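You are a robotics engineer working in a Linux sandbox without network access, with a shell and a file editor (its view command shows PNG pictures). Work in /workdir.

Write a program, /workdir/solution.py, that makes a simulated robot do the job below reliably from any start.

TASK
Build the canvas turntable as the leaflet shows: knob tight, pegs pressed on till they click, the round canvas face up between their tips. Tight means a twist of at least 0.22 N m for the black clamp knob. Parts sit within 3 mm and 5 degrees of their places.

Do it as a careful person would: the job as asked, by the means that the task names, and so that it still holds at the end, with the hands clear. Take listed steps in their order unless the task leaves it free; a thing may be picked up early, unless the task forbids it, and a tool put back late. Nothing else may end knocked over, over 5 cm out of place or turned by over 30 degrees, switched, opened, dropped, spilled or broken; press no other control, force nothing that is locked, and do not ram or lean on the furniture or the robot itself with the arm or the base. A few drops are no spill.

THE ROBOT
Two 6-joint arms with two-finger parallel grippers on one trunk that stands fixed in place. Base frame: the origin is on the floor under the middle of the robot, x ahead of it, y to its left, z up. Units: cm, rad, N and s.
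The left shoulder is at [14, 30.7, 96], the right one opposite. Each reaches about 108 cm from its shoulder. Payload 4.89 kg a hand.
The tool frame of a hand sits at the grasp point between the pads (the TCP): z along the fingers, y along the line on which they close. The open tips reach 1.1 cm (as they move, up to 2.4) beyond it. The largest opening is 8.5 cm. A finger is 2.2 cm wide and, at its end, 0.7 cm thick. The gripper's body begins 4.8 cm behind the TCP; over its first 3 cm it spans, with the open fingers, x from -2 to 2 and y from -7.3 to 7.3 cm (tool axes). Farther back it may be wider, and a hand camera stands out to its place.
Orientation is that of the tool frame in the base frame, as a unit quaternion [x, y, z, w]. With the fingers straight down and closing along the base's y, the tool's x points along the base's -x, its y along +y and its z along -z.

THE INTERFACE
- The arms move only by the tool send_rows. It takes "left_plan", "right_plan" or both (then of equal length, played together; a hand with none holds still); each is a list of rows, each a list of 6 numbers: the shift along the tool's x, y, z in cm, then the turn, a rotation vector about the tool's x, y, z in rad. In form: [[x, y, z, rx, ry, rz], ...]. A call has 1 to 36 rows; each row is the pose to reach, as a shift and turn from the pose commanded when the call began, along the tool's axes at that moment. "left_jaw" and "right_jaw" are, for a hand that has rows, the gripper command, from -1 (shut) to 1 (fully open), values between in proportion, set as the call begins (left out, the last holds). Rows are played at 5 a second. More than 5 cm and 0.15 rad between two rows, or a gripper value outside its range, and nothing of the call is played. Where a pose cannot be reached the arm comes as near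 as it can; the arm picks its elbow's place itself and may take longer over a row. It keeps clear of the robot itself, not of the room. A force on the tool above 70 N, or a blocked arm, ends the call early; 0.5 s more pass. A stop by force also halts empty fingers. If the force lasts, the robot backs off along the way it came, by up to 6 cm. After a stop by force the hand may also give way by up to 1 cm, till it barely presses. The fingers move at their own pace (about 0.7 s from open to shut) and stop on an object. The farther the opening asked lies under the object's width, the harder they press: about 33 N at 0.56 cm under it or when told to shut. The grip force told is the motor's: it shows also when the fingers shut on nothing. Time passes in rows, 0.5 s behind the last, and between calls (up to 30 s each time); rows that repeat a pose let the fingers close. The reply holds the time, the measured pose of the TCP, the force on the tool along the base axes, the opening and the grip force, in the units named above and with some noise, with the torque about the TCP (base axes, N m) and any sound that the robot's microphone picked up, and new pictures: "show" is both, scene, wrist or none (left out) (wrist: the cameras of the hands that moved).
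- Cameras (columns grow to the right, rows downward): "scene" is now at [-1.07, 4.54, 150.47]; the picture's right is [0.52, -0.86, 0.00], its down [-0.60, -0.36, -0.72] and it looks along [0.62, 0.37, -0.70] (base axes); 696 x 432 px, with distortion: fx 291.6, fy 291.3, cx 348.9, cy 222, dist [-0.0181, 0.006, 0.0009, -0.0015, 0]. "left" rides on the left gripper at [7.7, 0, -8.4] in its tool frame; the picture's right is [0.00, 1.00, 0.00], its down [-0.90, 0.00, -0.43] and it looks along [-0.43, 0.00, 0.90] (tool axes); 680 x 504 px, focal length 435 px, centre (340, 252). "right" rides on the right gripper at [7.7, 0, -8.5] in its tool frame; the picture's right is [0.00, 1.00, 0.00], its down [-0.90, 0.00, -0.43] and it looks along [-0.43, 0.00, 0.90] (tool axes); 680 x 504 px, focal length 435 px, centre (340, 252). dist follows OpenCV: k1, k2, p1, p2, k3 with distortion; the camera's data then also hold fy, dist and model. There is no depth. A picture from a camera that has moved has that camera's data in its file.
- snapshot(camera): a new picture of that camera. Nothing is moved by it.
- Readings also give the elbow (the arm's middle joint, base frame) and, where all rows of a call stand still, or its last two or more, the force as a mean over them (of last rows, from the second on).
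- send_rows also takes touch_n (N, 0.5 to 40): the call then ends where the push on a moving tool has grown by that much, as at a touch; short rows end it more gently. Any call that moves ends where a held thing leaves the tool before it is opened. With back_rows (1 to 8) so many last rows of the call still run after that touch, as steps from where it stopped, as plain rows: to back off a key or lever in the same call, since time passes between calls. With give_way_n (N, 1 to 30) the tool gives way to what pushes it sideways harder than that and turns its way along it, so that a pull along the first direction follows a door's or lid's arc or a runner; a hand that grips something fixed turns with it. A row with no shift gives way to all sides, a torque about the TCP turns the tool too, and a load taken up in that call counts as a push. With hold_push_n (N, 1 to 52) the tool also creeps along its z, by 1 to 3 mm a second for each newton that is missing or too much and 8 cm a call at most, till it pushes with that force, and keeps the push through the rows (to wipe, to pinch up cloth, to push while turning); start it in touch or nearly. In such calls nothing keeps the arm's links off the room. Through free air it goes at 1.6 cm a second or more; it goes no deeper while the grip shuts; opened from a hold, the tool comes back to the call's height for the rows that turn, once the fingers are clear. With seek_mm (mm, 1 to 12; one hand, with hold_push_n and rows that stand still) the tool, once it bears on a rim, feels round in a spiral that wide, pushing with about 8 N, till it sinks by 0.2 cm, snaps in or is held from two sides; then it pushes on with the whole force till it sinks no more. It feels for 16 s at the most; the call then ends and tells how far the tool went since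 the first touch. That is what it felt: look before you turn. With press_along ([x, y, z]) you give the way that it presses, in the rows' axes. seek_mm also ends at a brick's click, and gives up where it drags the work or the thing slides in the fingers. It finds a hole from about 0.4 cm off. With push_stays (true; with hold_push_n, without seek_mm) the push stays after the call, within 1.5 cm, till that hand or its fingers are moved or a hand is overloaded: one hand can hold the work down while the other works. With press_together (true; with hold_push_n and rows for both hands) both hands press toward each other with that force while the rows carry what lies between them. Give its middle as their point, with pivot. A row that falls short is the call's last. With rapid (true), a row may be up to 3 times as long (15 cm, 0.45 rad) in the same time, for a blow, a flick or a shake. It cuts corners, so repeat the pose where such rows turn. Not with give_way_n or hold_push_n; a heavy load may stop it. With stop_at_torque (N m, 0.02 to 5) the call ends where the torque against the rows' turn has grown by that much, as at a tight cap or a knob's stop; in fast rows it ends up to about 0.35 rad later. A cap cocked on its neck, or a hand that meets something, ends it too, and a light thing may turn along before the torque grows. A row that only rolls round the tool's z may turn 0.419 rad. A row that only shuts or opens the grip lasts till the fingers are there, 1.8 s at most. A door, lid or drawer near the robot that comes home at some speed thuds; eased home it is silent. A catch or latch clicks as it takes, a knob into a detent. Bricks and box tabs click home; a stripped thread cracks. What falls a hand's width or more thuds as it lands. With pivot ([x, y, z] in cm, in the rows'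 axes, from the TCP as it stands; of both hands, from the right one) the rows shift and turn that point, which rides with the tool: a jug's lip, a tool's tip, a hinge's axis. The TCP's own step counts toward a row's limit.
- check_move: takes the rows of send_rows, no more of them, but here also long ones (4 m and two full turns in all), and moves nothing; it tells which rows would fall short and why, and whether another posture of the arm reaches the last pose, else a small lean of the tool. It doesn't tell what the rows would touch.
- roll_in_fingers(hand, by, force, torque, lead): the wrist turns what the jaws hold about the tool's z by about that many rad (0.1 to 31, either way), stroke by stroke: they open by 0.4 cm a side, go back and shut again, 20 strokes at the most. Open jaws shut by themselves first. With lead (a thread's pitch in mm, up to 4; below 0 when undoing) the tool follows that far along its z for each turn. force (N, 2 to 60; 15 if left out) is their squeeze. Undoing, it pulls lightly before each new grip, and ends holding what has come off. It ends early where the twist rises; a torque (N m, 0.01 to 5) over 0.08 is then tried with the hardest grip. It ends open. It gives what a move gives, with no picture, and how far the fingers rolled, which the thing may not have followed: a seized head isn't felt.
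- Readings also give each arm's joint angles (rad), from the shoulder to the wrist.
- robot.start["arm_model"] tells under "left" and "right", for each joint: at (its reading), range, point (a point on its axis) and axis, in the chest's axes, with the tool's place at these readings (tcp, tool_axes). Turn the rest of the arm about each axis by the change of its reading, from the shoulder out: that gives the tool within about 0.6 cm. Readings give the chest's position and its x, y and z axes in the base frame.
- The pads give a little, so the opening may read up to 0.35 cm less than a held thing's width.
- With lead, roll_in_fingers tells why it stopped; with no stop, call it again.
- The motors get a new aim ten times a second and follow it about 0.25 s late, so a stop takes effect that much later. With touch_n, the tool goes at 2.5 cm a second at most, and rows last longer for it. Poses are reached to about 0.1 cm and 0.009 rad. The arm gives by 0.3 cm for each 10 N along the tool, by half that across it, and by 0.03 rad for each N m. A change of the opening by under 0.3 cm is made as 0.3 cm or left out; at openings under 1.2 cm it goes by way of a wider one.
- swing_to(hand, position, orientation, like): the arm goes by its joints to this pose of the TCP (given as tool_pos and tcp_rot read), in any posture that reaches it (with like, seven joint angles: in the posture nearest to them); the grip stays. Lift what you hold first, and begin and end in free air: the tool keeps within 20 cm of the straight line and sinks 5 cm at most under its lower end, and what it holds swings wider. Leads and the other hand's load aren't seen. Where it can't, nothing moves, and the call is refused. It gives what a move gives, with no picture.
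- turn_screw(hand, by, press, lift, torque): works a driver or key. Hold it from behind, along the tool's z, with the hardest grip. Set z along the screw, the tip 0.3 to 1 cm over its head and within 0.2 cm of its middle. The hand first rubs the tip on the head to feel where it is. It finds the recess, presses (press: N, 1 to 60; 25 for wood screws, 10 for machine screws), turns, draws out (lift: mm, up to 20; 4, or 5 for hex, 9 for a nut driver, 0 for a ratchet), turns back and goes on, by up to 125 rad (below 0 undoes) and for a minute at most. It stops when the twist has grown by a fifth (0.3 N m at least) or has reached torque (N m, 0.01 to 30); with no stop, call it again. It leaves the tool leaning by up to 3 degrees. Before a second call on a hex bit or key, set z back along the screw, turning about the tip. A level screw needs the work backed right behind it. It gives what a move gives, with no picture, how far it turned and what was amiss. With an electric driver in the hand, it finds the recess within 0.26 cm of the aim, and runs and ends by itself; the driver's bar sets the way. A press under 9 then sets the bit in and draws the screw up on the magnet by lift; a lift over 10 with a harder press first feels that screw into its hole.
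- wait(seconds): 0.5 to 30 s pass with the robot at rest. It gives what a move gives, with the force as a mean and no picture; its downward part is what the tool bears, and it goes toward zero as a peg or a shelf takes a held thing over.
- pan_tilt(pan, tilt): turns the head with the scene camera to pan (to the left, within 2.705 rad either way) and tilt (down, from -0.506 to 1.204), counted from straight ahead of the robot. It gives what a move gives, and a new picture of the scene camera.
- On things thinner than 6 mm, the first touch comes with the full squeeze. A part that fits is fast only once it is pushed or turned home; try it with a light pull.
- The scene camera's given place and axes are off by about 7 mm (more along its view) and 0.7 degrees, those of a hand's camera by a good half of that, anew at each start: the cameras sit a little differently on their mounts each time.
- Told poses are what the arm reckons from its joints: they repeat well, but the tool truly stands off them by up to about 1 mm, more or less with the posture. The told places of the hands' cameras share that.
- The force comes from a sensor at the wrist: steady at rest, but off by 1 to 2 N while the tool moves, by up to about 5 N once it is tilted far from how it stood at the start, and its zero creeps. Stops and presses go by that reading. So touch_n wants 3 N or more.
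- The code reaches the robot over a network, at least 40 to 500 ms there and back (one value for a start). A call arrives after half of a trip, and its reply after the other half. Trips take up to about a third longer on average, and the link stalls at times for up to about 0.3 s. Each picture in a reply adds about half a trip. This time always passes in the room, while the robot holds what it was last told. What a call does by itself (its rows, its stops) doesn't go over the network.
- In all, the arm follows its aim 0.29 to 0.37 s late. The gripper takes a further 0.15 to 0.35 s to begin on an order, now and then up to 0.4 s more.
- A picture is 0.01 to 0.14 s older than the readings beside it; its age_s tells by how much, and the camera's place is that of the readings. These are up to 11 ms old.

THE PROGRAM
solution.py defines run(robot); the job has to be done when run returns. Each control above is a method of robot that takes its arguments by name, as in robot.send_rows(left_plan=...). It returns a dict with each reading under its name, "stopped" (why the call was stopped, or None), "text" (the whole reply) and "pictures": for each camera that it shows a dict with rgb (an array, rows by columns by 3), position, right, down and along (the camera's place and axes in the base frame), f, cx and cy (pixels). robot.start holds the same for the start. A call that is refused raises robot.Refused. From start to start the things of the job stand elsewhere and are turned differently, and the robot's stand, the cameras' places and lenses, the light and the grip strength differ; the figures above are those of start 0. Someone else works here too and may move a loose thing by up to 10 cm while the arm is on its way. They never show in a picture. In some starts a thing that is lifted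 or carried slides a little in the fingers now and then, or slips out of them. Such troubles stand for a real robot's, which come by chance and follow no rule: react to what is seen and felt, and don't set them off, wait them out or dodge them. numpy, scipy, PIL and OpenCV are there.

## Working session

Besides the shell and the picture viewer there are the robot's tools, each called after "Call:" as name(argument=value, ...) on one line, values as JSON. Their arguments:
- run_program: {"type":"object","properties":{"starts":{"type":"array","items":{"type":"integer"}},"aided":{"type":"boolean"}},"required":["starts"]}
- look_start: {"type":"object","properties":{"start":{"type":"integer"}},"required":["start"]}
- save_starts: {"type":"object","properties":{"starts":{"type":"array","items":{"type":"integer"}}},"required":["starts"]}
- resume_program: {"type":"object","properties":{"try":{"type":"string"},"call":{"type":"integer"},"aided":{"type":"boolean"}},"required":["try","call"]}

Start 0 reads:
clock: 0.0
left_tool_pos: [40.75, 50.21, 107.94]
left_tcp_rot: [0.0, 1.0, 0.0, 0.0]
left_ft_force: [0.0, 0.0, 0.0]
left_moment: [0.0, 0.0, 0.0]
left_opening: 8.51
left_grasp_force: 0.1
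left_joint angles: [-0.618, -0.386, 0.0, 2.039, 1.655, 1.571, -0.618]
left_elbow: [-6.61, 32.19, 135.39]
right_tool_pos: [47.11, 5.47, 106.76]
right_tcp_rot: [0.0, 1.0, -0.001, 0.0]
right_ft_force: [0.0, 0.0, 0.0]
right_moment: [0.0, 0.0, 0.0]
right_opening: 8.51
right_grasp_force: 0.0
right_joint angles: [0.642, 0.3, 0.0, 1.414, 1.714, 1.573, 0.642]
right_elbow: [15.6, -33.9, 136.61]
chest position: [0.01, 0.0, 95.98]
chest axes: [[1.0, -0.0002, 0.0], [0.0002, 1.0, 0.0], [0.0, 0.0, 1.0]]
head pan, tilt: [0.543, 0.768]
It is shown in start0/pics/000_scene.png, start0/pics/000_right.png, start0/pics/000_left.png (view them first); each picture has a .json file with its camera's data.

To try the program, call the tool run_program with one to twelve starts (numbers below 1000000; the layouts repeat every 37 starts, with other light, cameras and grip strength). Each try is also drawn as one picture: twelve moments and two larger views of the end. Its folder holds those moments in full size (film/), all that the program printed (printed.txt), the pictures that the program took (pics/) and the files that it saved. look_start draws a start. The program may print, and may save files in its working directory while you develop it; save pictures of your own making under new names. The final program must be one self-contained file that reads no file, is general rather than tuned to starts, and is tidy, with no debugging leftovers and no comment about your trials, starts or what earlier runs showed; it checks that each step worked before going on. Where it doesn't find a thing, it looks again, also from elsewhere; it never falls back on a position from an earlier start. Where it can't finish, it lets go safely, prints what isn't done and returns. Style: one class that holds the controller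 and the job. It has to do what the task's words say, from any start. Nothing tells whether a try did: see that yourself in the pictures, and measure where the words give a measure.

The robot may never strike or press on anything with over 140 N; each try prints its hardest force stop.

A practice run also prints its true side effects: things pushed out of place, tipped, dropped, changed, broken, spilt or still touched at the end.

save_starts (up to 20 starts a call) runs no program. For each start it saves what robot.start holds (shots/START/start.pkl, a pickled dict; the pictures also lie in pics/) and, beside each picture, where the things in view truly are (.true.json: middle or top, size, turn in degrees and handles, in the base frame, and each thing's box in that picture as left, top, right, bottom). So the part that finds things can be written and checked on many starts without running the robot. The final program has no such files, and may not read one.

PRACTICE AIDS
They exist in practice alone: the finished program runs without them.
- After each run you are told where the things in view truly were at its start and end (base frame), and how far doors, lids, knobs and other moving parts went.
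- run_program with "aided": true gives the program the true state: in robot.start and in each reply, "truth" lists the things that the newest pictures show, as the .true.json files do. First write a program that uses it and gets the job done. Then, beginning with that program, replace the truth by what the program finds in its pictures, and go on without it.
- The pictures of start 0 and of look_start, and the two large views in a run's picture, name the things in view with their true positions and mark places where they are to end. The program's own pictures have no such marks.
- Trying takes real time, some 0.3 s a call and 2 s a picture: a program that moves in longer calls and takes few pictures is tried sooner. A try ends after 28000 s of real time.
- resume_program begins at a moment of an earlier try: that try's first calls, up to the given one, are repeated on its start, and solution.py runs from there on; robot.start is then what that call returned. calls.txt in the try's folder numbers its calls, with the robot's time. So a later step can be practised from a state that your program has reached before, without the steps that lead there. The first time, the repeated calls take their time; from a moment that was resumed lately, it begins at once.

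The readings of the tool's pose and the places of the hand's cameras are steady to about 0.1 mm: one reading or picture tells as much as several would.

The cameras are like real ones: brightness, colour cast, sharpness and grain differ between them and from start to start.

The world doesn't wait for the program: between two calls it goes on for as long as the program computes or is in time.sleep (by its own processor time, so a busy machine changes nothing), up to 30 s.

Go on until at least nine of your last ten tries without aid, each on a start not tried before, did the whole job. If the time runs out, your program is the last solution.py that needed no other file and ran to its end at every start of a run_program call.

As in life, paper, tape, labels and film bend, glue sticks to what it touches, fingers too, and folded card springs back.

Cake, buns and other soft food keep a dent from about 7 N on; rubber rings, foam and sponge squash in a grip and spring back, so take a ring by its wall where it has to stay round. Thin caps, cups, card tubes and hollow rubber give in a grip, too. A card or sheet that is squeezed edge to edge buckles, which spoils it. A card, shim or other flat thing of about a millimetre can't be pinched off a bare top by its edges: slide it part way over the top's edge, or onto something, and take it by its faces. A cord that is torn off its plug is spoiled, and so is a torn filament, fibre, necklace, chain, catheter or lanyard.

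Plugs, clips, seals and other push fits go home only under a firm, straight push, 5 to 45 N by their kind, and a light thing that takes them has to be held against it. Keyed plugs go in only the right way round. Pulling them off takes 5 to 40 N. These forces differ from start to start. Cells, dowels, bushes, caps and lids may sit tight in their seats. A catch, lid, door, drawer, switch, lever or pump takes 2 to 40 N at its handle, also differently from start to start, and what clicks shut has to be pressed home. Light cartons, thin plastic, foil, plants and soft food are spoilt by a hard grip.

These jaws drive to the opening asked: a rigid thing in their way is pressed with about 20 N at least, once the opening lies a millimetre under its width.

```bash
cd /workdir; ls -laR . | head -50; cat start0/pics/*.json; nproc; free -g
```

```text
.:
total 16
drwxr-xr-x  4 agent agent 4096 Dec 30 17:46 .
drwxr-xr-x 22 root  root  4096 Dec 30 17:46 ..
drwxr-xr-x  2 agent agent 4096 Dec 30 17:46 pics
drwxr-xr-x  3 agent agent 4096 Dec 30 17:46 start0

./pics:
total 8
drwxr-xr-x 2 agent agent 4096 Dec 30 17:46 .
drwxr-xr-x 4 agent agent 4096 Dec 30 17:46 ..

./start0:
total 12
drwxr-xr-x 3 agent agent 4096 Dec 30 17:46 .
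drwxr-xr-x 4 agent agent 4096 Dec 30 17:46 ..
drwxr-xr-x 2 agent agent 4096 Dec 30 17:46 pics

./start0/pics:
total 1416
drwxr-xr-x 2 agent agent   4096 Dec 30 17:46 .
drwxr-xr-x 3 agent agent   4096 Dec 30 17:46 ..
-rw-r--r-- 1 agent agent    193 Jan  1  1970 000_left.json
-rw-r--r-- 1 agent agent 548102 Jan  1  1970 000_left.png
-rw-r--r-- 1 agent agent    191 Jan  1  1970 000_right.json
-rw-r--r-- 1 agent agent 428721 Jan  1  1970 000_right.png
-rw-r--r-- 1 agent agent    273 Jan  1  1970 000_scene.json
-rw-r--r-- 1 agent agent 449937 Jan  1  1970 000_scene.png
{"position": [33.01, 50.09, 116.26], "right": [-0.0017, 1.0, 0.0011], "down": [0.9023, 0.0011, 0.4312], "along": [0.4312, 0.0018, -0.9023], "f": 435.4, "cx": 340.0, "cy": 252.0, "age_s": 0.025}{"position": [39.34, 5.51, 115.23], "right": [-0.001, 1.0, 0.0001], "down": [0.9022, 0.0008, 0.4313], "along": [0.4313, 0.0005, -0.9022], "f": 435.4, "cx": 340.0, "cy": 252.0, "age_s": 0.037}{"position": [-1.07, 4.54, 150.47], "right": [0.5157, -0.8568, 0.0], "down": [-0.5957, -0.3585, -0.7188], "along": [0.6158, 0.3707, -0.6952], "f": 291.6, "cx": 348.9, "cy": 222.0, "fy": 291.3, "dist": [-0.0181, 0.006, 0.0009, -0.0015, 0], "model": "radial", "age_s": 0.024}2
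               total        used        free      shared  buff/cache   available
Mem:               3           0           3           0           0           3
Swap:              0           0           0
```

View /workdir/start0/pics/000_scene.png

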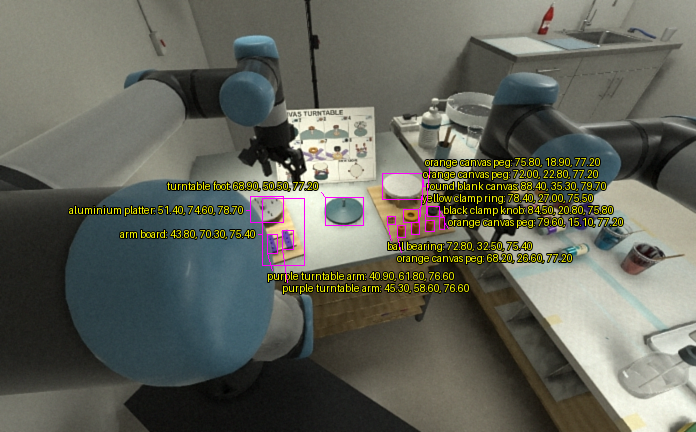

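View /workdir/start0/pics/000_right.png

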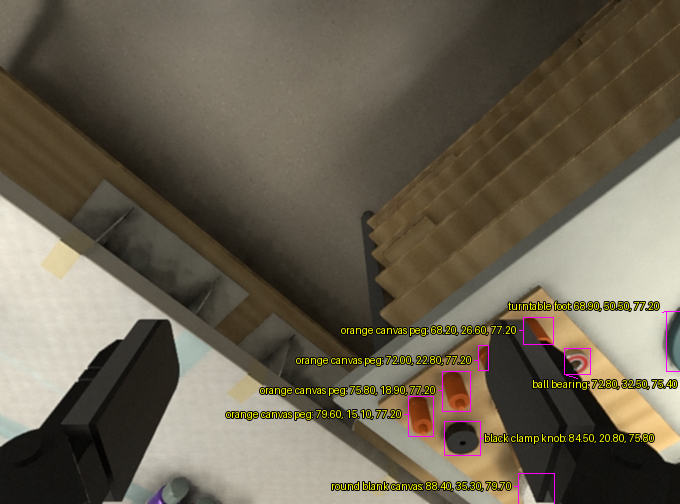

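View /workdir/start0/pics/000_left.png

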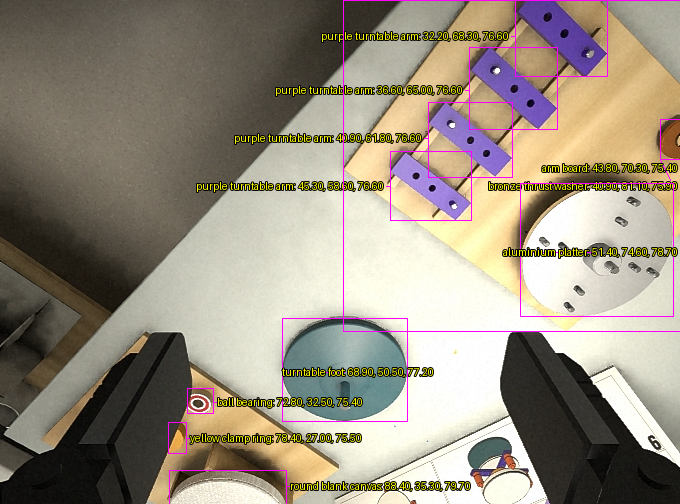

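Call:
save_starts(starts=[0,1,2,3,4,5,6,7,8,9,10,11,12,13,14,15,16,17,18,19])

```text
shots/0: start.pkl, pics/000_scene.true.json, pics/000_right.true.json, pics/000_left.true.json
shots/1: start.pkl, pics/000_scene.true.json, pics/000_right.true.json, pics/000_left.true.json
shots/2: start.pkl, pics/000_scene.true.json, pics/000_right.true.json, pics/000_left.true.json
shots/3: start.pkl, pics/000_scene.true.json, pics/000_right.true.json, pics/000_left.true.json
shots/4: start.pkl, pics/000_scene.true.json, pics/000_right.true.json, pics/000_left.true.json
shots/5: start.pkl, pics/000_scene.true.json, pics/000_right.true.json, pics/000_left.true.json
shots/6: start.pkl, pics/000_scene.true.json, pics/000_right.true.json, pics/000_left.true.json
shots/7: start.pkl, pics/000_scene.true.json, pics/000_right.true.json, pics/000_left.true.json
shots/8: start.pkl, pics/000_scene.true.json, pics/000_right.true.json, pics/000_left.true.json
shots/9: start.pkl, pics/000_scene.true.json, pics/000_right.true.json, pics/000_left.true.json
shots/10: start.pkl, pics/000_scene.true.json, pics/000_right.true.json, pics/000_left.true.json
shots/11: start.pkl, pics/000_scene.true.json, pics/000_right.true.json, pics/000_left.true.json
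shots/12: start.pkl, pics/000_scene.true.json, pics/000_right.true.json, pics/000_left.true.json
shots/13: start.pkl, pics/000_scene.true.json, pics/000_right.true.json, pics/000_left.true.json
shots/14: start.pkl, pics/000_scene.true.json, pics/000_right.true.json, pics/000_left.true.json
shots/15: start.pkl, pics/000_scene.true.json, pics/000_right.true.json, pics/000_left.true.json
shots/16: start.pkl, pics/000_scene.true.json, pics/000_right.true.json, pics/000_left.true.json
shots/17: start.pkl, pics/000_scene.true.json, pics/000_right.true.json, pics/000_left.true.json
shots/18: start.pkl, pics/000_scene.true.json, pics/000_right.true.json, pics/000_left.true.json
shots/19: start.pkl, pics/000_scene.true.json, pics/000_right.true.json, pics/000_left.true.json
```

Call:
look_start(start=1)

```text
clock: 0.0
left_tool_pos: [30.7, 78.97, 102.22]
left_tcp_rot: [0.0, 1.0, 0.0, 0.0]
left_ft_force: [0.0, 0.0, 0.0]
left_moment: [0.0, 0.0, 0.0]
left_opening: 8.53
left_grasp_force: 0.0
left_joint angles: [-1.288, -0.119, 0.0, 1.993, 1.876, 1.571, -1.29]
left_elbow: [5.3, 37.0, 138.2]
right_tool_pos: [55.4, 8.48, 102.4]
right_tcp_rot: [0.0, 1.0, 0.001, 0.001]
right_ft_force: [0.0, 0.0, 0.0]
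right_moment: [0.0, 0.0, 0.0]
right_opening: 8.53
right_grasp_force: 0.1
right_joint angles: [0.606, 0.506, 0.0, 1.232, 1.742, 1.571, 0.606]
right_elbow: [22.59, -29.71, 133.19]
chest position: [-0.01, 0.01, 95.98]
chest axes: [[1.0, -0.0002, 0.0], [0.0002, 1.0, 0.0], [0.0, 0.0, 1.0]]
head pan, tilt: [0.569, 0.792]
pictures: runs/002_start1/pics/000_scene.png, runs/002_start1/pics/000_right.png, runs/002_start1/pics/000_left.png
```

```bash
cd /workdir; cat shots/0/pics/000_scene.true.json; echo; cat shots/0/pics/000_left.true.json; echo; ls shots/0/pics; python3 -c "
import pickle
d=pickle.load(open('shots/0/start.pkl','rb'))
for k,v in d.items():
    if k=='pictures':
        for c,p in v.items(): print(c,{a:(b if a!='rgb' else b.shape) for a,b in p.items()})
    else: print(k,':',v)
"; python3 -c "import cv2,scipy,numpy;print(cv2.__version__,scipy.__version__,numpy.__version__)"; python3 --version; pip list 2>/dev/null
```

```text
{"time_s": 0.0, "things": [{"name": "turntable foot", "centre": [68.9, 50.5, 77.2], "size": [15.0, 15.0, 6.4], "yaw": -70.0, "tilt": 0, "foot_top_z": [74.0, 80.4], "box": [325, 197, 363, 225]}, {"name": "bronze thrust washer", "centre": [40.9, 81.1, 75.9], "size": [3.6, 3.6, 0.4], "yaw": -36.0, "tilt": 0, "foot_top_z": [75.7, 76.1]}, {"name": "ball bearing", "centre": [72.8, 32.5, 75.4], "size": [3.2, 3.2, 1.0], "yaw": -45.0, "tilt": 0, "foot_top_z": [74.9, 75.9], "box": [387, 216, 395, 224]}, {"name": "aluminium platter", "centre": [51.4, 74.6, 78.7], "size": [14.0, 14.0, 6.1], "yaw": -16.0, "tilt": 0, "foot_top_z": [75.7, 81.8], "box": [250, 196, 283, 222]}, {"name": "purple turntable arm", "centre": [32.2, 68.3, 76.6], "size": [8.2, 2.2, 1.8], "yaw": 54.0, "tilt": 0, "foot_top_z": [75.7, 77.5]}, {"name": "purple turntable arm", "centre":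 [36.6, 65.0, 76.6], "size": [8.2, 2.2, 1.8], "yaw": -126.0, "tilt": 0, "foot_top_z": [75.7, 77.5]}, {"name": "purple turntable arm", "centre": [40.9, 61.8, 76.6], "size": [8.2, 2.2, 1.8], "yaw": -126.0, "tilt": 0, "foot_top_z": [75.7, 77.5], "box": [267, 234, 277, 253]}, {"name": "purple turntable arm", "centre": [45.3, 58.6, 76.6], "size": [8.2, 2.2, 1.8], "yaw": 54.0, "tilt": 0, "foot_top_z": [75.7, 77.5], "box": [282, 230, 293, 249]}, {"name": "yellow clamp ring", "centre": [78.4, 27.0, 75.5], "size": [5.8, 5.8, 1.2], "yaw": -45.0, "tilt": 0, "foot_top_z": [74.9, 76.1], "box": [403, 209, 418, 222]}, {"name": "round blank canvas", "centre": [88.4, 35.3, 79.7], "size": [15.2, 15.2, 1.6], "yaw": -45.0, "tilt": 0, "foot_top_z": [78.9, 80.5], "box": [382, 173, 422, 199]}, {"name": "black clamp knob", "centre": [84.5, 20.8, 75.8], "size": [4.2, 4.2, 1.8], "yaw": -45.0, "tilt": 0, "foot_top_z": [74.9, 76.7], "box": [427, 206, 439, 216]}, {"name": "orange canvas peg", "centre": [68.2, 26.6, 77.2], "size": [2.4, 2.4, 4.7], "yaw": -45.0, "tilt": 0, "foot_top_z": [74.9, 79.6], "box": [397, 225, 405, 237]}, {"name": "orange canvas peg", "centre": [72.0, 22.8, 77.2], "size": [2.4, 2.4, 4.7], "yaw": -45.0, "tilt": 0, "foot_top_z": [74.9, 79.6], "box": [411, 222, 419, 234]}, {"name": "orange canvas peg", "centre": [75.8, 18.9, 77.2], "size": [2.4, 2.4, 4.7], "yaw": -45.0, "tilt": 0, "foot_top_z": [74.9, 79.6], "box": [425, 220, 434, 231]}, {"name": "orange canvas peg", "centre": [79.6, 15.1, 77.2], "size": [2.4, 2.4, 4.7], "yaw": -45.0, "tilt": 0, "foot_top_z": [74.9, 79.6], "box": [439, 217, 444, 229]}, {"name": "arm board", "centre": [43.8, 70.3, 75.4], "size": [24.0, 32.0, 2.9], "yaw": -36.0, "tilt": 0, "foot_top_z": [74.0, 76.9], "box": [262, 198, 304, 265]}]}
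{"time_s": 0.0, "things": [{"name": "turntable foot", "centre": [68.9, 50.5, 77.2], "size": [15.0, 15.0, 6.4], "yaw": -70.0, "tilt": 0, "foot_top_z": [74.0, 80.4], "box": [282, 318, 407, 421]}, {"name": "bronze thrust washer", "centre": [40.9, 81.1, 75.9], "size": [3.6, 3.6, 0.4], "yaw": -36.0, "tilt": 0, "foot_top_z": [75.7, 76.1], "box": [660, 119, 680, 159]}, {"name": "ball bearing", "centre": [72.8, 32.5, 75.4], "size": [3.2, 3.2, 1.0], "yaw": -45.0, "tilt": 0, "foot_top_z": [74.9, 75.9], "box": [187, 388, 213, 413]}, {"name": "aluminium platter", "centre": [51.4, 74.6, 78.7], "size": [14.0, 14.0, 6.1], "yaw": -16.0, "tilt": 0, "foot_top_z": [75.7, 81.8], "box": [520, 183, 673, 316]}, {"name": "purple turntable arm", "centre": [32.2, 68.3, 76.6], "size": [8.2, 2.2, 1.8], "yaw": 54.0, "tilt": 0, "foot_top_z": [75.7, 77.5], "box": [515, 0, 607, 76]}, {"name": "purple turntable arm", "centre": [36.6, 65.0, 76.6], "size": [8.2, 2.2, 1.8], "yaw": -126.0, "tilt": 0, "foot_top_z": [75.7, 77.5], "box": [469, 47, 557, 129]}, {"name": "purple turntable arm", "centre": [40.9, 61.8, 76.6], "size": [8.2, 2.2, 1.8], "yaw": -126.0, "tilt": 0, "foot_top_z": [75.7, 77.5], "box": [428, 102, 512, 177]}, {"name": "purple turntable arm", "centre": [45.3, 58.6, 76.6], "size": [8.2, 2.2, 1.8], "yaw": 54.0, "tilt": 0, "foot_top_z": [75.7, 77.5], "box": [390, 151, 471, 220]}, {"name": "yellow clamp ring", "centre": [78.4, 27.0, 75.5], "size": [5.8, 5.8, 1.2], "yaw": -45.0, "tilt": 0, "foot_top_z": [74.9, 76.1], "box": [168, 422, 186, 453]}, {"name": "round blank canvas", "centre": [88.4, 35.3, 79.7], "size": [15.2, 15.2, 1.6], "yaw": -45.0, "tilt": 0, "foot_top_z": [78.9, 80.5], "box": [169, 470, 286, 504]}, {"name": "black clamp knob", "centre": [84.5, 20.8, 75.8], "size": [4.2, 4.2, 1.8],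 "yaw": -45.0, "tilt": 0, "foot_top_z": [74.9, 76.7]}, {"name": "orange canvas peg", "centre": [68.2, 26.6, 77.2], "size": [2.4, 2.4, 4.7], "yaw": -45.0, "tilt": 0, "foot_top_z": [74.9, 79.6]}, {"name": "orange canvas peg", "centre": [72.0, 22.8, 77.2], "size": [2.4, 2.4, 4.7], "yaw": -45.0, "tilt": 0, "foot_top_z": [74.9, 79.6]}, {"name": "orange canvas peg", "centre": [75.8, 18.9, 77.2], "size": [2.4, 2.4, 4.7], "yaw": -45.0, "tilt": 0, "foot_top_z": [74.9, 79.6]}, {"name": "orange canvas peg", "centre": [79.6, 15.1, 77.2], "size": [2.4, 2.4, 4.7], "yaw": -45.0, "tilt": 0, "foot_top_z": [74.9, 79.6]}, {"name": "arm board", "centre": [43.8, 70.3, 75.4], "size": [24.0, 32.0, 2.9], "yaw": -36.0, "tilt": 0, "foot_top_z": [74.0, 76.9], "box": [343, 0, 680, 331]}]}
000_left.json
000_left.png
000_left.true.json
000_right.json
000_right.png
000_right.true.json
000_scene.json
000_scene.png
000_scene.true.json
stopped : None
text : clock: 0.0
left_tool_pos: [40.75, 50.21, 107.94]
left_tcp_rot: [0.0, 1.0, 0.0, 0.0]
left_ft_force: [0.0, 0.0, 0.0]
left_moment: [0.0, 0.0, 0.0]
left_opening: 8.51
left_grasp_force: 0.1
left_joint angles: [-0.618, -0.386, 0.0, 2.039, 1.655, 1.571, -0.618]
left_elbow: [-6.61, 32.19, 135.39]
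right_tool_pos: [47.11, 5.47, 106.76]
right_tcp_rot: [0.0, 1.0, -0.001, 0.0]
right_ft_force: [0.0, 0.0, 0.0]
right_moment: [0.0, 0.0, 0.0]
right_opening: 8.51
right_grasp_force: 0.0
right_joint angles: [0.642, 0.3, 0.0, 1.414, 1.714, 1.573, 0.642]
right_elbow: [15.6, -33.9, 136.61]
chest position: [0.01, 0.0, 95.98]
chest axes: [[1.0, -0.0002, 0.0], [0.0002, 1.0, 0.0], [0.0, 0.0, 1.0]]
head pan, tilt: [0.543, 0.768]
clock : 0.0
left_tool_pos : [40.75, 50.21, 107.94]
left_tcp_rot : [0.0, 1.0, 0.0, 0.0]
left_ft_force : [0.0, 0.0, 0.0]
left_moment : [0.0, 0.0, 0.0]
left_opening : 8.51
left_grasp_force : 0.1
left_joint angles : [-0.618, -0.386, 0.0, 2.039, 1.655, 1.571, -0.618]
left_elbow : [-6.61, 32.19, 135.39]
right_tool_pos : [47.11, 5.47, 106.76]
right_tcp_rot : [0.0, 1.0, -0.001, 0.0]
right_ft_force : [0.0, 0.0, 0.0]
right_moment : [0.0, 0.0, 0.0]
right_opening : 8.51
right_grasp_force : 0.0
right_joint angles : [0.642, 0.3, 0.0, 1.414, 1.714, 1.573, 0.642]
right_elbow : [15.6, -33.9, 136.61]
chest position : [0.01, 0.0, 95.98]
chest axes : [[1.0, -0.0002, 0.0], [0.0002, 1.0, 0.0], [0.0, 0.0, 1.0]]
head pan, tilt : [0.543, 0.768]
scene {'position': array([ -1.07,   4.54, 150.47]), 'right': array([ 0.5157, -0.8568,  0.    ]), 'down': array([-0.5957, -0.3585, -0.7188]), 'along': array([ 0.6158,  0.3707, -0.6952]), 'f': 291.6, 'cx': 348.9, 'cy': 222.0, 'fy': 291.3, 'dist': array([-0.0181,  0.006 ,  0.0009, -0.0015,  0.    ]), 'model': 'radial', 'age_s': 0.024, 'rgb': (432, 696, 3)}
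right {'position': array([ 39.34,   5.51, 115.23]), 'right': array([-1.e-03,  1.e+00,  1.e-04]), 'down': array([9.022e-01, 8.000e-04, 4.313e-01]), 'along': array([ 4.313e-01,  5.000e-04, -9.022e-01]), 'f': 435.4, 'cx': 340.0, 'cy': 252.0, 'age_s': 0.037, 'rgb': (504, 680, 3)}
left {'position': array([ 33.01,  50.09, 116.26]), 'right': array([-0.0017,  1.    ,  0.0011]), 'down': array([0.9023, 0.0011, 0.4312]), 'along': array([ 0.4312,  0.0018, -0.9023]), 'f': 435.4, 'cx': 340.0, 'cy': 252.0, 'age_s': 0.025, 'rgb': (504, 680, 3)}
arm_model : {'left': {'at': [-0.6175, -0.38554, 0.0, 2.03942, 1.6544, 1.57062, -0.61715], 'range': [[-2.96706, 2.96706], [-1.65806, 1.95477], [0.0, 0.0], [0.03491, 2.86234], [-1.15192, 4.76475], [-2.96706, 2.96706], [-3.05433, 3.05433]], 'point': [[6.0, 42.0, 0.0], [13.99, 30.75, 0.0], [13.99, 30.75, 0.0], [-6.62, 32.18, 39.38], [25.23, 54.8, 36.13], [32.58, 44.44, 36.13], [40.74, 50.24, 26.13]], 'axis': [[0.0, 0.0, -1.0], [-0.5791, 0.8153, 0.0], [0.0, 0.0, 0.0], [-0.5791, 0.8153, 0.0], [0.5791, -0.8153, 0.0], [0.8153, 0.5791, 0.0004], [-0.0004, -0.0002, 1.0]], 'slides': [False, False, False, False, False, False, False], 'tcp': [40.74, 50.24, 11.93], 'tool_axes': [[-1.0, -0.0004, -0.0004], [-0.0004, 1.0, 0.0002], [0.0004, 0.0002, -1.0]]}, 'right': {'at': [0.64263, 0.30072, 0.0, 1.41389, 1.71444, 1.57184, 0.64315], 'range': [[-2.96706, 2.96706], [-1.65806, 1.95477], [0.0, 0.0], [0.03491, 2.86234], [-1.15192, 4.76475], [-2.96706, 2.96706], [-3.05433, 3.05433]], 'point': [[6.0, -42.0, 0.0], [-2.27, -30.95, 0.0], [-2.27, -30.95, 0.0], [15.66, -33.9, 40.59], [46.71, -10.65, 34.98], [39.1, -0.48, 34.98], [47.11, 5.51, 24.98]], 'axis': [[0.0, 0.0, 1.0], [-0.5993, 0.8005, 0.0], [0.0, 0.0, 0.0], [-0.5993, 0.8005, 0.0], [0.5993, -0.8005, 0.0], [-0.8005, -0.5993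, 0.0001], [0.0006, -0.0009, -1.0]], 'slides': [False, False, False, False, False, False, False], 'tcp': [47.12, 5.49, 10.77], 'tool_axes': [[-1.0, 0.0004, -0.0006], [0.0004, 1.0, -0.0009], [0.0006, -0.0009, -1.0]]}}
4.12.0 1.16.1 2.3.5
Python 3.13.15
```

View /workdir/runs/002_start1/pics/000_scene.png

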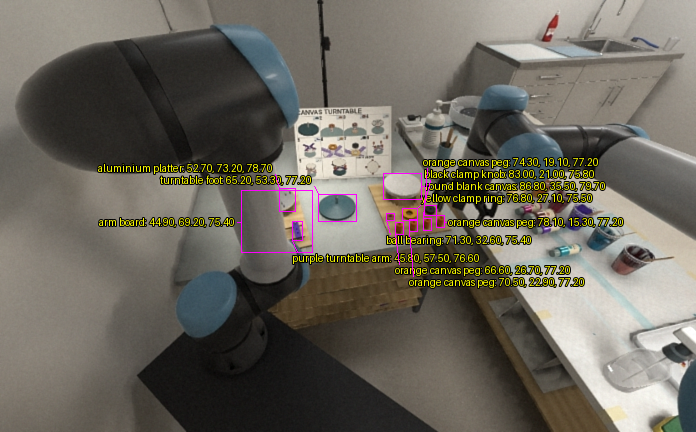

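Call:
save_starts(starts=[20,21,22,23,24,25,26,27,28,29,30,31,32,33,34,35,36])

```text
shots/20: start.pkl, pics/000_scene.true.json, pics/000_right.true.json, pics/000_left.true.json
shots/21: start.pkl, pics/000_scene.true.json, pics/000_right.true.json, pics/000_left.true.json
shots/22: start.pkl, pics/000_scene.true.json, pics/000_right.true.json, pics/000_left.true.json
shots/23: start.pkl, pics/000_scene.true.json, pics/000_right.true.json, pics/000_left.true.json
shots/24: start.pkl, pics/000_scene.true.json, pics/000_right.true.json, pics/000_left.true.json
shots/25: start.pkl, pics/000_scene.true.json, pics/000_right.true.json, pics/000_left.true.json
shots/26: start.pkl, pics/000_scene.true.json, pics/000_right.true.json, pics/000_left.true.json
shots/27: start.pkl, pics/000_scene.true.json, pics/000_right.true.json, pics/000_left.true.json
shots/28: start.pkl, pics/000_scene.true.json, pics/000_right.true.json, pics/000_left.true.json
shots/29: start.pkl, pics/000_scene.true.json, pics/000_right.true.json, pics/000_left.true.json
shots/30: start.pkl, pics/000_scene.true.json, pics/000_right.true.json, pics/000_left.true.json
shots/31: start.pkl, pics/000_scene.true.json, pics/000_right.true.json, pics/000_left.true.json
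shots/32: start.pkl, pics/000_scene.true.json, pics/000_right.true.json, pics/000_left.true.json
shots/33: start.pkl, pics/000_scene.true.json, pics/000_right.true.json, pics/000_left.true.json
shots/34: start.pkl, pics/000_scene.true.json, pics/000_right.true.json, pics/000_left.true.json
shots/35: start.pkl, pics/000_scene.true.json, pics/000_right.true.json, pics/000_left.true.json
shots/36: start.pkl, pics/000_scene.true.json, pics/000_right.true.json, pics/000_left.true.json
```

```bash
cd /workdir; cat > tab.py <<'E'
import json,pickle,glob,os
for s in range(37):
    if not os.path.exists(f'shots/{s}'): continue
    d=pickle.load(open(f'shots/{s}/start.pkl','rb'))
    th={}
    for c in ['scene','left','right']:
        for t in json.load(open(f'shots/{s}/pics/000_{c}.true.json'))['things']:
            th[(t['name'],tuple(t['centre']))]=t
    print('==',s,d['left_tool_pos'],d['right_tool_pos'],d['head pan, tilt'])
    by={}
    for (n,c),t in th.items(): by.setdefault(n,[]).append(t)
    print('   ',' | '.join(f"{n.split()[-1]} "+' '.join(f"{t['centre'][0]},{t['centre'][1]},{t['centre'][2]}@{t['yaw']:.0f}" for t in ts) +f" {ts[0]['size']}"*(s<1) for n,ts in by.items()))
E
python3 tab.py
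```

```text
== 0 [40.75, 50.21, 107.94] [47.11, 5.47, 106.76] [0.543, 0.768]
    foot 68.9,50.5,77.2@-70 [15.0, 15.0, 6.4] | washer 40.9,81.1,75.9@-36 [3.6, 3.6, 0.4] | bearing 72.8,32.5,75.4@-45 [3.2, 3.2, 1.0] | platter 51.4,74.6,78.7@-16 [14.0, 14.0, 6.1] | arm 32.2,68.3,76.6@54 36.6,65.0,76.6@-126 40.9,61.8,76.6@-126 45.3,58.6,76.6@54 [8.2, 2.2, 1.8] | ring 78.4,27.0,75.5@-45 [5.8, 5.8, 1.2] | canvas 88.4,35.3,79.7@-45 [15.2, 15.2, 1.6] | knob 84.5,20.8,75.8@-45 [4.2, 4.2, 1.8] | peg 68.2,26.6,77.2@-45 72.0,22.8,77.2@-45 75.8,18.9,77.2@-45 79.6,15.1,77.2@-45 [2.4, 2.4, 4.7] | board 43.8,70.3,75.4@-36 [24.0, 32.0, 2.9]
== 1 [30.7, 78.97, 102.22] [55.4, 8.48, 102.4] [0.569, 0.792]
    foot 65.2,53.3,77.2@-49 | washer 42.5,80.2,75.9@-39 | bearing 71.3,32.6,75.4@-45 | platter 52.7,73.2,78.7@-19 | arm 33.3,67.7,76.6@51 37.5,64.3,76.6@-129 41.6,60.9,76.6@-129 45.8,57.5,76.6@51 | ring 76.8,27.1,75.5@-45 | canvas 86.8,35.5,79.7@-45 | knob 83.0,21.0,75.8@-45 | peg 66.6,26.7,77.2@-45 70.5,22.9,77.2@-45 74.3,19.1,77.2@-45 78.1,15.3,77.2@-45 | board 44.9,69.2,75.4@-39
== 2 [30.73, 78.71, 105.58] [46.91, 6.73, 108.68] [0.852, 0.639]
    foot 59.4,48.0,77.2@-76 | washer 40.8,81.0,75.9@-41 | bearing 72.8,32.5,75.4@-45 | platter 50.9,73.8,78.7@-21 | arm 31.3,68.8,76.6@49 35.4,65.3,76.6@-131 39.5,61.7,76.6@-131 43.6,58.2,76.6@49 | ring 78.4,27.0,75.5@-45 | canvas 88.4,35.3,79.7@-45 | knob 84.5,20.8,75.8@-45 | peg 68.2,26.6,77.2@-45 72.0,22.8,77.2@-45 75.8,18.9,77.2@-45 79.6,15.1,77.2@-45 | board 43.0,70.0,75.4@-41
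== 3 [30.95, 77.38, 106.55] [55.43, 8.09, 101.22] [0.639, 0.855]
    foot 64.7,47.1,77.2@-64 | washer 41.2,81.4,75.9@-40 | bearing 72.2,33.6,75.4@-49 | platter 51.2,74.3,78.7@-20 | arm 31.7,69.1,76.6@50 35.9,65.6,76.6@-130 40.0,62.2,76.6@-130 44.1,58.7,76.6@50 | ring 77.4,27.7,75.5@-49 | canvas 87.9,35.4,79.7@-49 | knob 83.2,21.2,75.8@-49 | peg 67.2,28.0,77.2@-49 70.8,23.9,77.2@-49 74.4,19.9,77.2@-49 77.9,15.8,77.2@-49 | board 43.4,70.4,75.4@-40
== 4 [30.91, 77.53, 106.24] [55.86, 4.61, 102.62] [0.546, 0.782]
    foot 59.8,50.9,77.2@-49 | washer 42.6,80.4,75.9@-42 | bearing 71.6,32.9,75.4@-41 | platter 52.4,73.0,78.7@-22 | arm 32.8,68.4,76.6@48 36.8,64.8,76.6@-132 40.8,61.2,76.6@-132 44.8,57.6,76.6@48 | ring 77.5,27.8,75.5@-41 | canvas 86.9,36.8,79.7@-41 | knob 84.1,22.1,75.8@-41 | peg 67.4,26.6,77.2@-41 71.5,23.1,77.2@-41 75.6,19.5,77.2@-41 79.6,16.0,77.2@-41 | board 44.5,69.3,75.4@-42
== 5 [42.75, 45.78, 102.41] [57.89, -46.77, 99.21] [0.867, 0.864]Traceback (most recent call last):
  File "/workdir/tab.py", line 12, in <module>
    print('   ',' | '.join(f"{n.split()[-1]} "+' '.join(f"{t['centre'][0]},{t['centre'][1]},{t['centre'][2]}@{t['yaw']:.0f}" for t in ts) +f" {ts[0]['size']}"*(s<1) for n,ts in by.items()))
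                ~~~~~~~~~~^^^^^^^^^^^^^^^^^^^^^^^^^^^^^^^^^^^^^^^^^^^^^^^^^^^^^^^^^^^^^^^^^^^^^^^^^^^^^^^^^^^^^^^^^^^^^^^^^^^^^^^^^^^^^^^^^^^^^^^^^^^^^^^^^^^^^^^^^^^^^^^^^^^^^^^^^^^^^^^^^^
  File "/workdir/tab.py", line 12, in <genexpr>
    print('   ',' | '.join(f"{n.split()[-1]} "+' '.join(f"{t['centre'][0]},{t['centre'][1]},{t['centre'][2]}@{t['yaw']:.0f}" for t in ts) +f" {ts[0]['size']}"*(s<1) for n,ts in by.items()))
                                               ~~~~~~~~^^^^^^^^^^^^^^^^^^^^^^^^^^^^^^^^^^^^^^^^^^^^^^^^^^^^^^^^^^^^^^^^^^^^^^^^^^^^^^^^^^
  File "/workdir/tab.py", line 12, in <genexpr>
    print('   ',' | '.join(f"{n.split()[-1]} "+' '.join(f"{t['centre'][0]},{t['centre'][1]},{t['centre'][2]}@{t['yaw']:.0f}" for t in ts) +f" {ts[0]['size']}"*(s<1) for n,ts in by.items()))
                                                                                                              ~^^^^^^^
KeyError: 'yaw'
```

```bash
cd /workdir; sed -i "s/t\['yaw'\]/t.get('yaw',999)/" tab.py; python3 tab.py | tail -n +11; cat shots/5/pics/000_scene.true.json
```

```text
== 5 [42.75, 45.78, 102.41] [57.89, -46.77, 99.21] [0.867, 0.864]
{"time_s": 0.0, "things": [{"name": "turntable foot", "centre": [62.0, 51.9, 77.2], "size": [15.0, 15.0, 6.4], "yaw": -50.0, "tilt": 0, "foot_top_z": [74.0, 80.4], "box": [387, 183, 428, 214]}, {"name": "ball bearing", "centre": [72.1, 32.3, 75.4], "size": [3.2, 3.2, 1.0], "yaw": -45.0, "tilt": 0, "foot_top_z": [74.9, 75.9], "box": [463, 209, 473, 217]}, {"name": "aluminium platter", "centre": [50.9, 73.5, 78.7], "size": [14.0, 14.0, 6.1], "yaw": -25.0, "tilt": 0, "foot_top_z": [75.7, 81.8], "box": [347, 162, 365, 187]}, {"name": "purple turntable arm", "centre": [34.9, 66.2, 76.6], "size": [8.2, 2.2, 1.8], "yaw": -135.0, "tilt": 0, "foot_top_z":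 [75.7, 77.5]}, {"name": "purple turntable arm", "centre": [38.7, 62.4, 76.6], "size": [8.2, 2.2, 1.8], "yaw": -135.0, "tilt": 0, "foot_top_z": [75.7, 77.5]}, {"name": "purple turntable arm", "centre": [42.5, 58.6, 76.6], "size": [8.2, 2.2, 1.8], "yaw": 45.0, "tilt": 0, "foot_top_z": [75.7, 77.5], "box": [351, 201, 359, 219]}, {"name": "yellow clamp ring", "centre": [77.6, 26.7, 75.5], "size": [5.8, 5.8, 1.2], "yaw": -45.0, "tilt": 0, "foot_top_z": [74.9, 76.1], "box": [482, 207, 501, 221]}, {"name": "round blank canvas", "centre": [87.7, 35.0, 79.7], "size": [15.2, 15.2, 1.6], "yaw": -45.0, "tilt": 0, "foot_top_z": [78.9, 80.5], "box": [468, 166, 513, 196]}, {"name": "black clamp knob", "centre": [83.7, 20.5, 75.8], "size": [4.2, 4.2, 1.8], "yaw": -45.0, "tilt": 0, "foot_top_z": [74.9, 76.7], "box": [511, 209, 525, 220]}, {"name": "orange canvas peg", "centre": [67.4, 26.4, 77.2], "size": [2.4, 2.4, 4.7], "yaw": -45.0, "tilt": 0, "foot_top_z": [74.9, 79.6], "box": [471, 220, 482, 233]}, {"name": "orange canvas peg", "centre": [71.2, 22.5, 77.2], "size": [2.4, 2.4, 4.7], "yaw": -45.0, "tilt": 0, "foot_top_z": [74.9, 79.6], "box": [488, 221, 499, 234]}, {"name": "orange canvas peg", "centre": [75.0, 18.7, 77.2], "size": [2.4, 2.4, 4.7], "yaw": -45.0, "tilt": 0, "foot_top_z": [74.9, 79.6], "box": [504, 222, 516, 235]}, {"name": "orange canvas peg", "centre": [78.7, 14.8, 77.2], "size": [2.4, 2.4, 4.7], "yaw": -45.0, "tilt": 0, "foot_top_z": [74.9, 79.6], "box": [521, 224, 533, 236]}, {"name": "arm board", "centre": [42.8, 70.3, 75.4], "size": [24.0, 32.0, 2.9], "yaw": -45.0, "tilt": 0, "foot_top_z": [74.0, 76.9], "box": [343, 169, 369, 230]}, {"name": "teal bottle lid", "centre": [83.4, -21.6, 77.8], "handles": [[83.3, -21.5, 79.2]], "moves": "turns", "axis": [-0.68, -0.73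, 0.0], "pivot": [83.6, -21.8, 76.4], "now": 0.0, "shut_open": [0.0, 150.0], "box": [658, 293, 670, 303]}, {"name": "teal bottle cap", "centre": [84.2, -22.3, 77.8], "size": [2.6, 2.6, 1.5], "yaw": 47.0, "tilt": 90, "foot_top_z": [76.5, 79.1], "box": [667, 293, 676, 303]}]}Traceback (most recent call last):
  File "/workdir/tab.py", line 12, in <module>
    print('   ',' | '.join(f"{n.split()[-1]} "+' '.join(f"{t['centre'][0]},{t['centre'][1]},{t['centre'][2]}@{t.get('yaw',999):.0f}" for t in ts) +f" {ts[0]['size']}"*(s<1) for n,ts in by.items()))
                ~~~~~~~~~~^^^^^^^^^^^^^^^^^^^^^^^^^^^^^^^^^^^^^^^^^^^^^^^^^^^^^^^^^^^^^^^^^^^^^^^^^^^^^^^^^^^^^^^^^^^^^^^^^^^^^^^^^^^^^^^^^^^^^^^^^^^^^^^^^^^^^^^^^^^^^^^^^^^^^^^^^^^^^^^^^^^^^^^^^^
  File "/workdir/tab.py", line 12, in <genexpr>
    print('   ',' | '.join(f"{n.split()[-1]} "+' '.join(f"{t['centre'][0]},{t['centre'][1]},{t['centre'][2]}@{t.get('yaw',999):.0f}" for t in ts) +f" {ts[0]['size']}"*(s<1) for n,ts in by.items()))
                                                                                                                                                       ~~~~~^^^^^^^^
KeyError: 'size'
```

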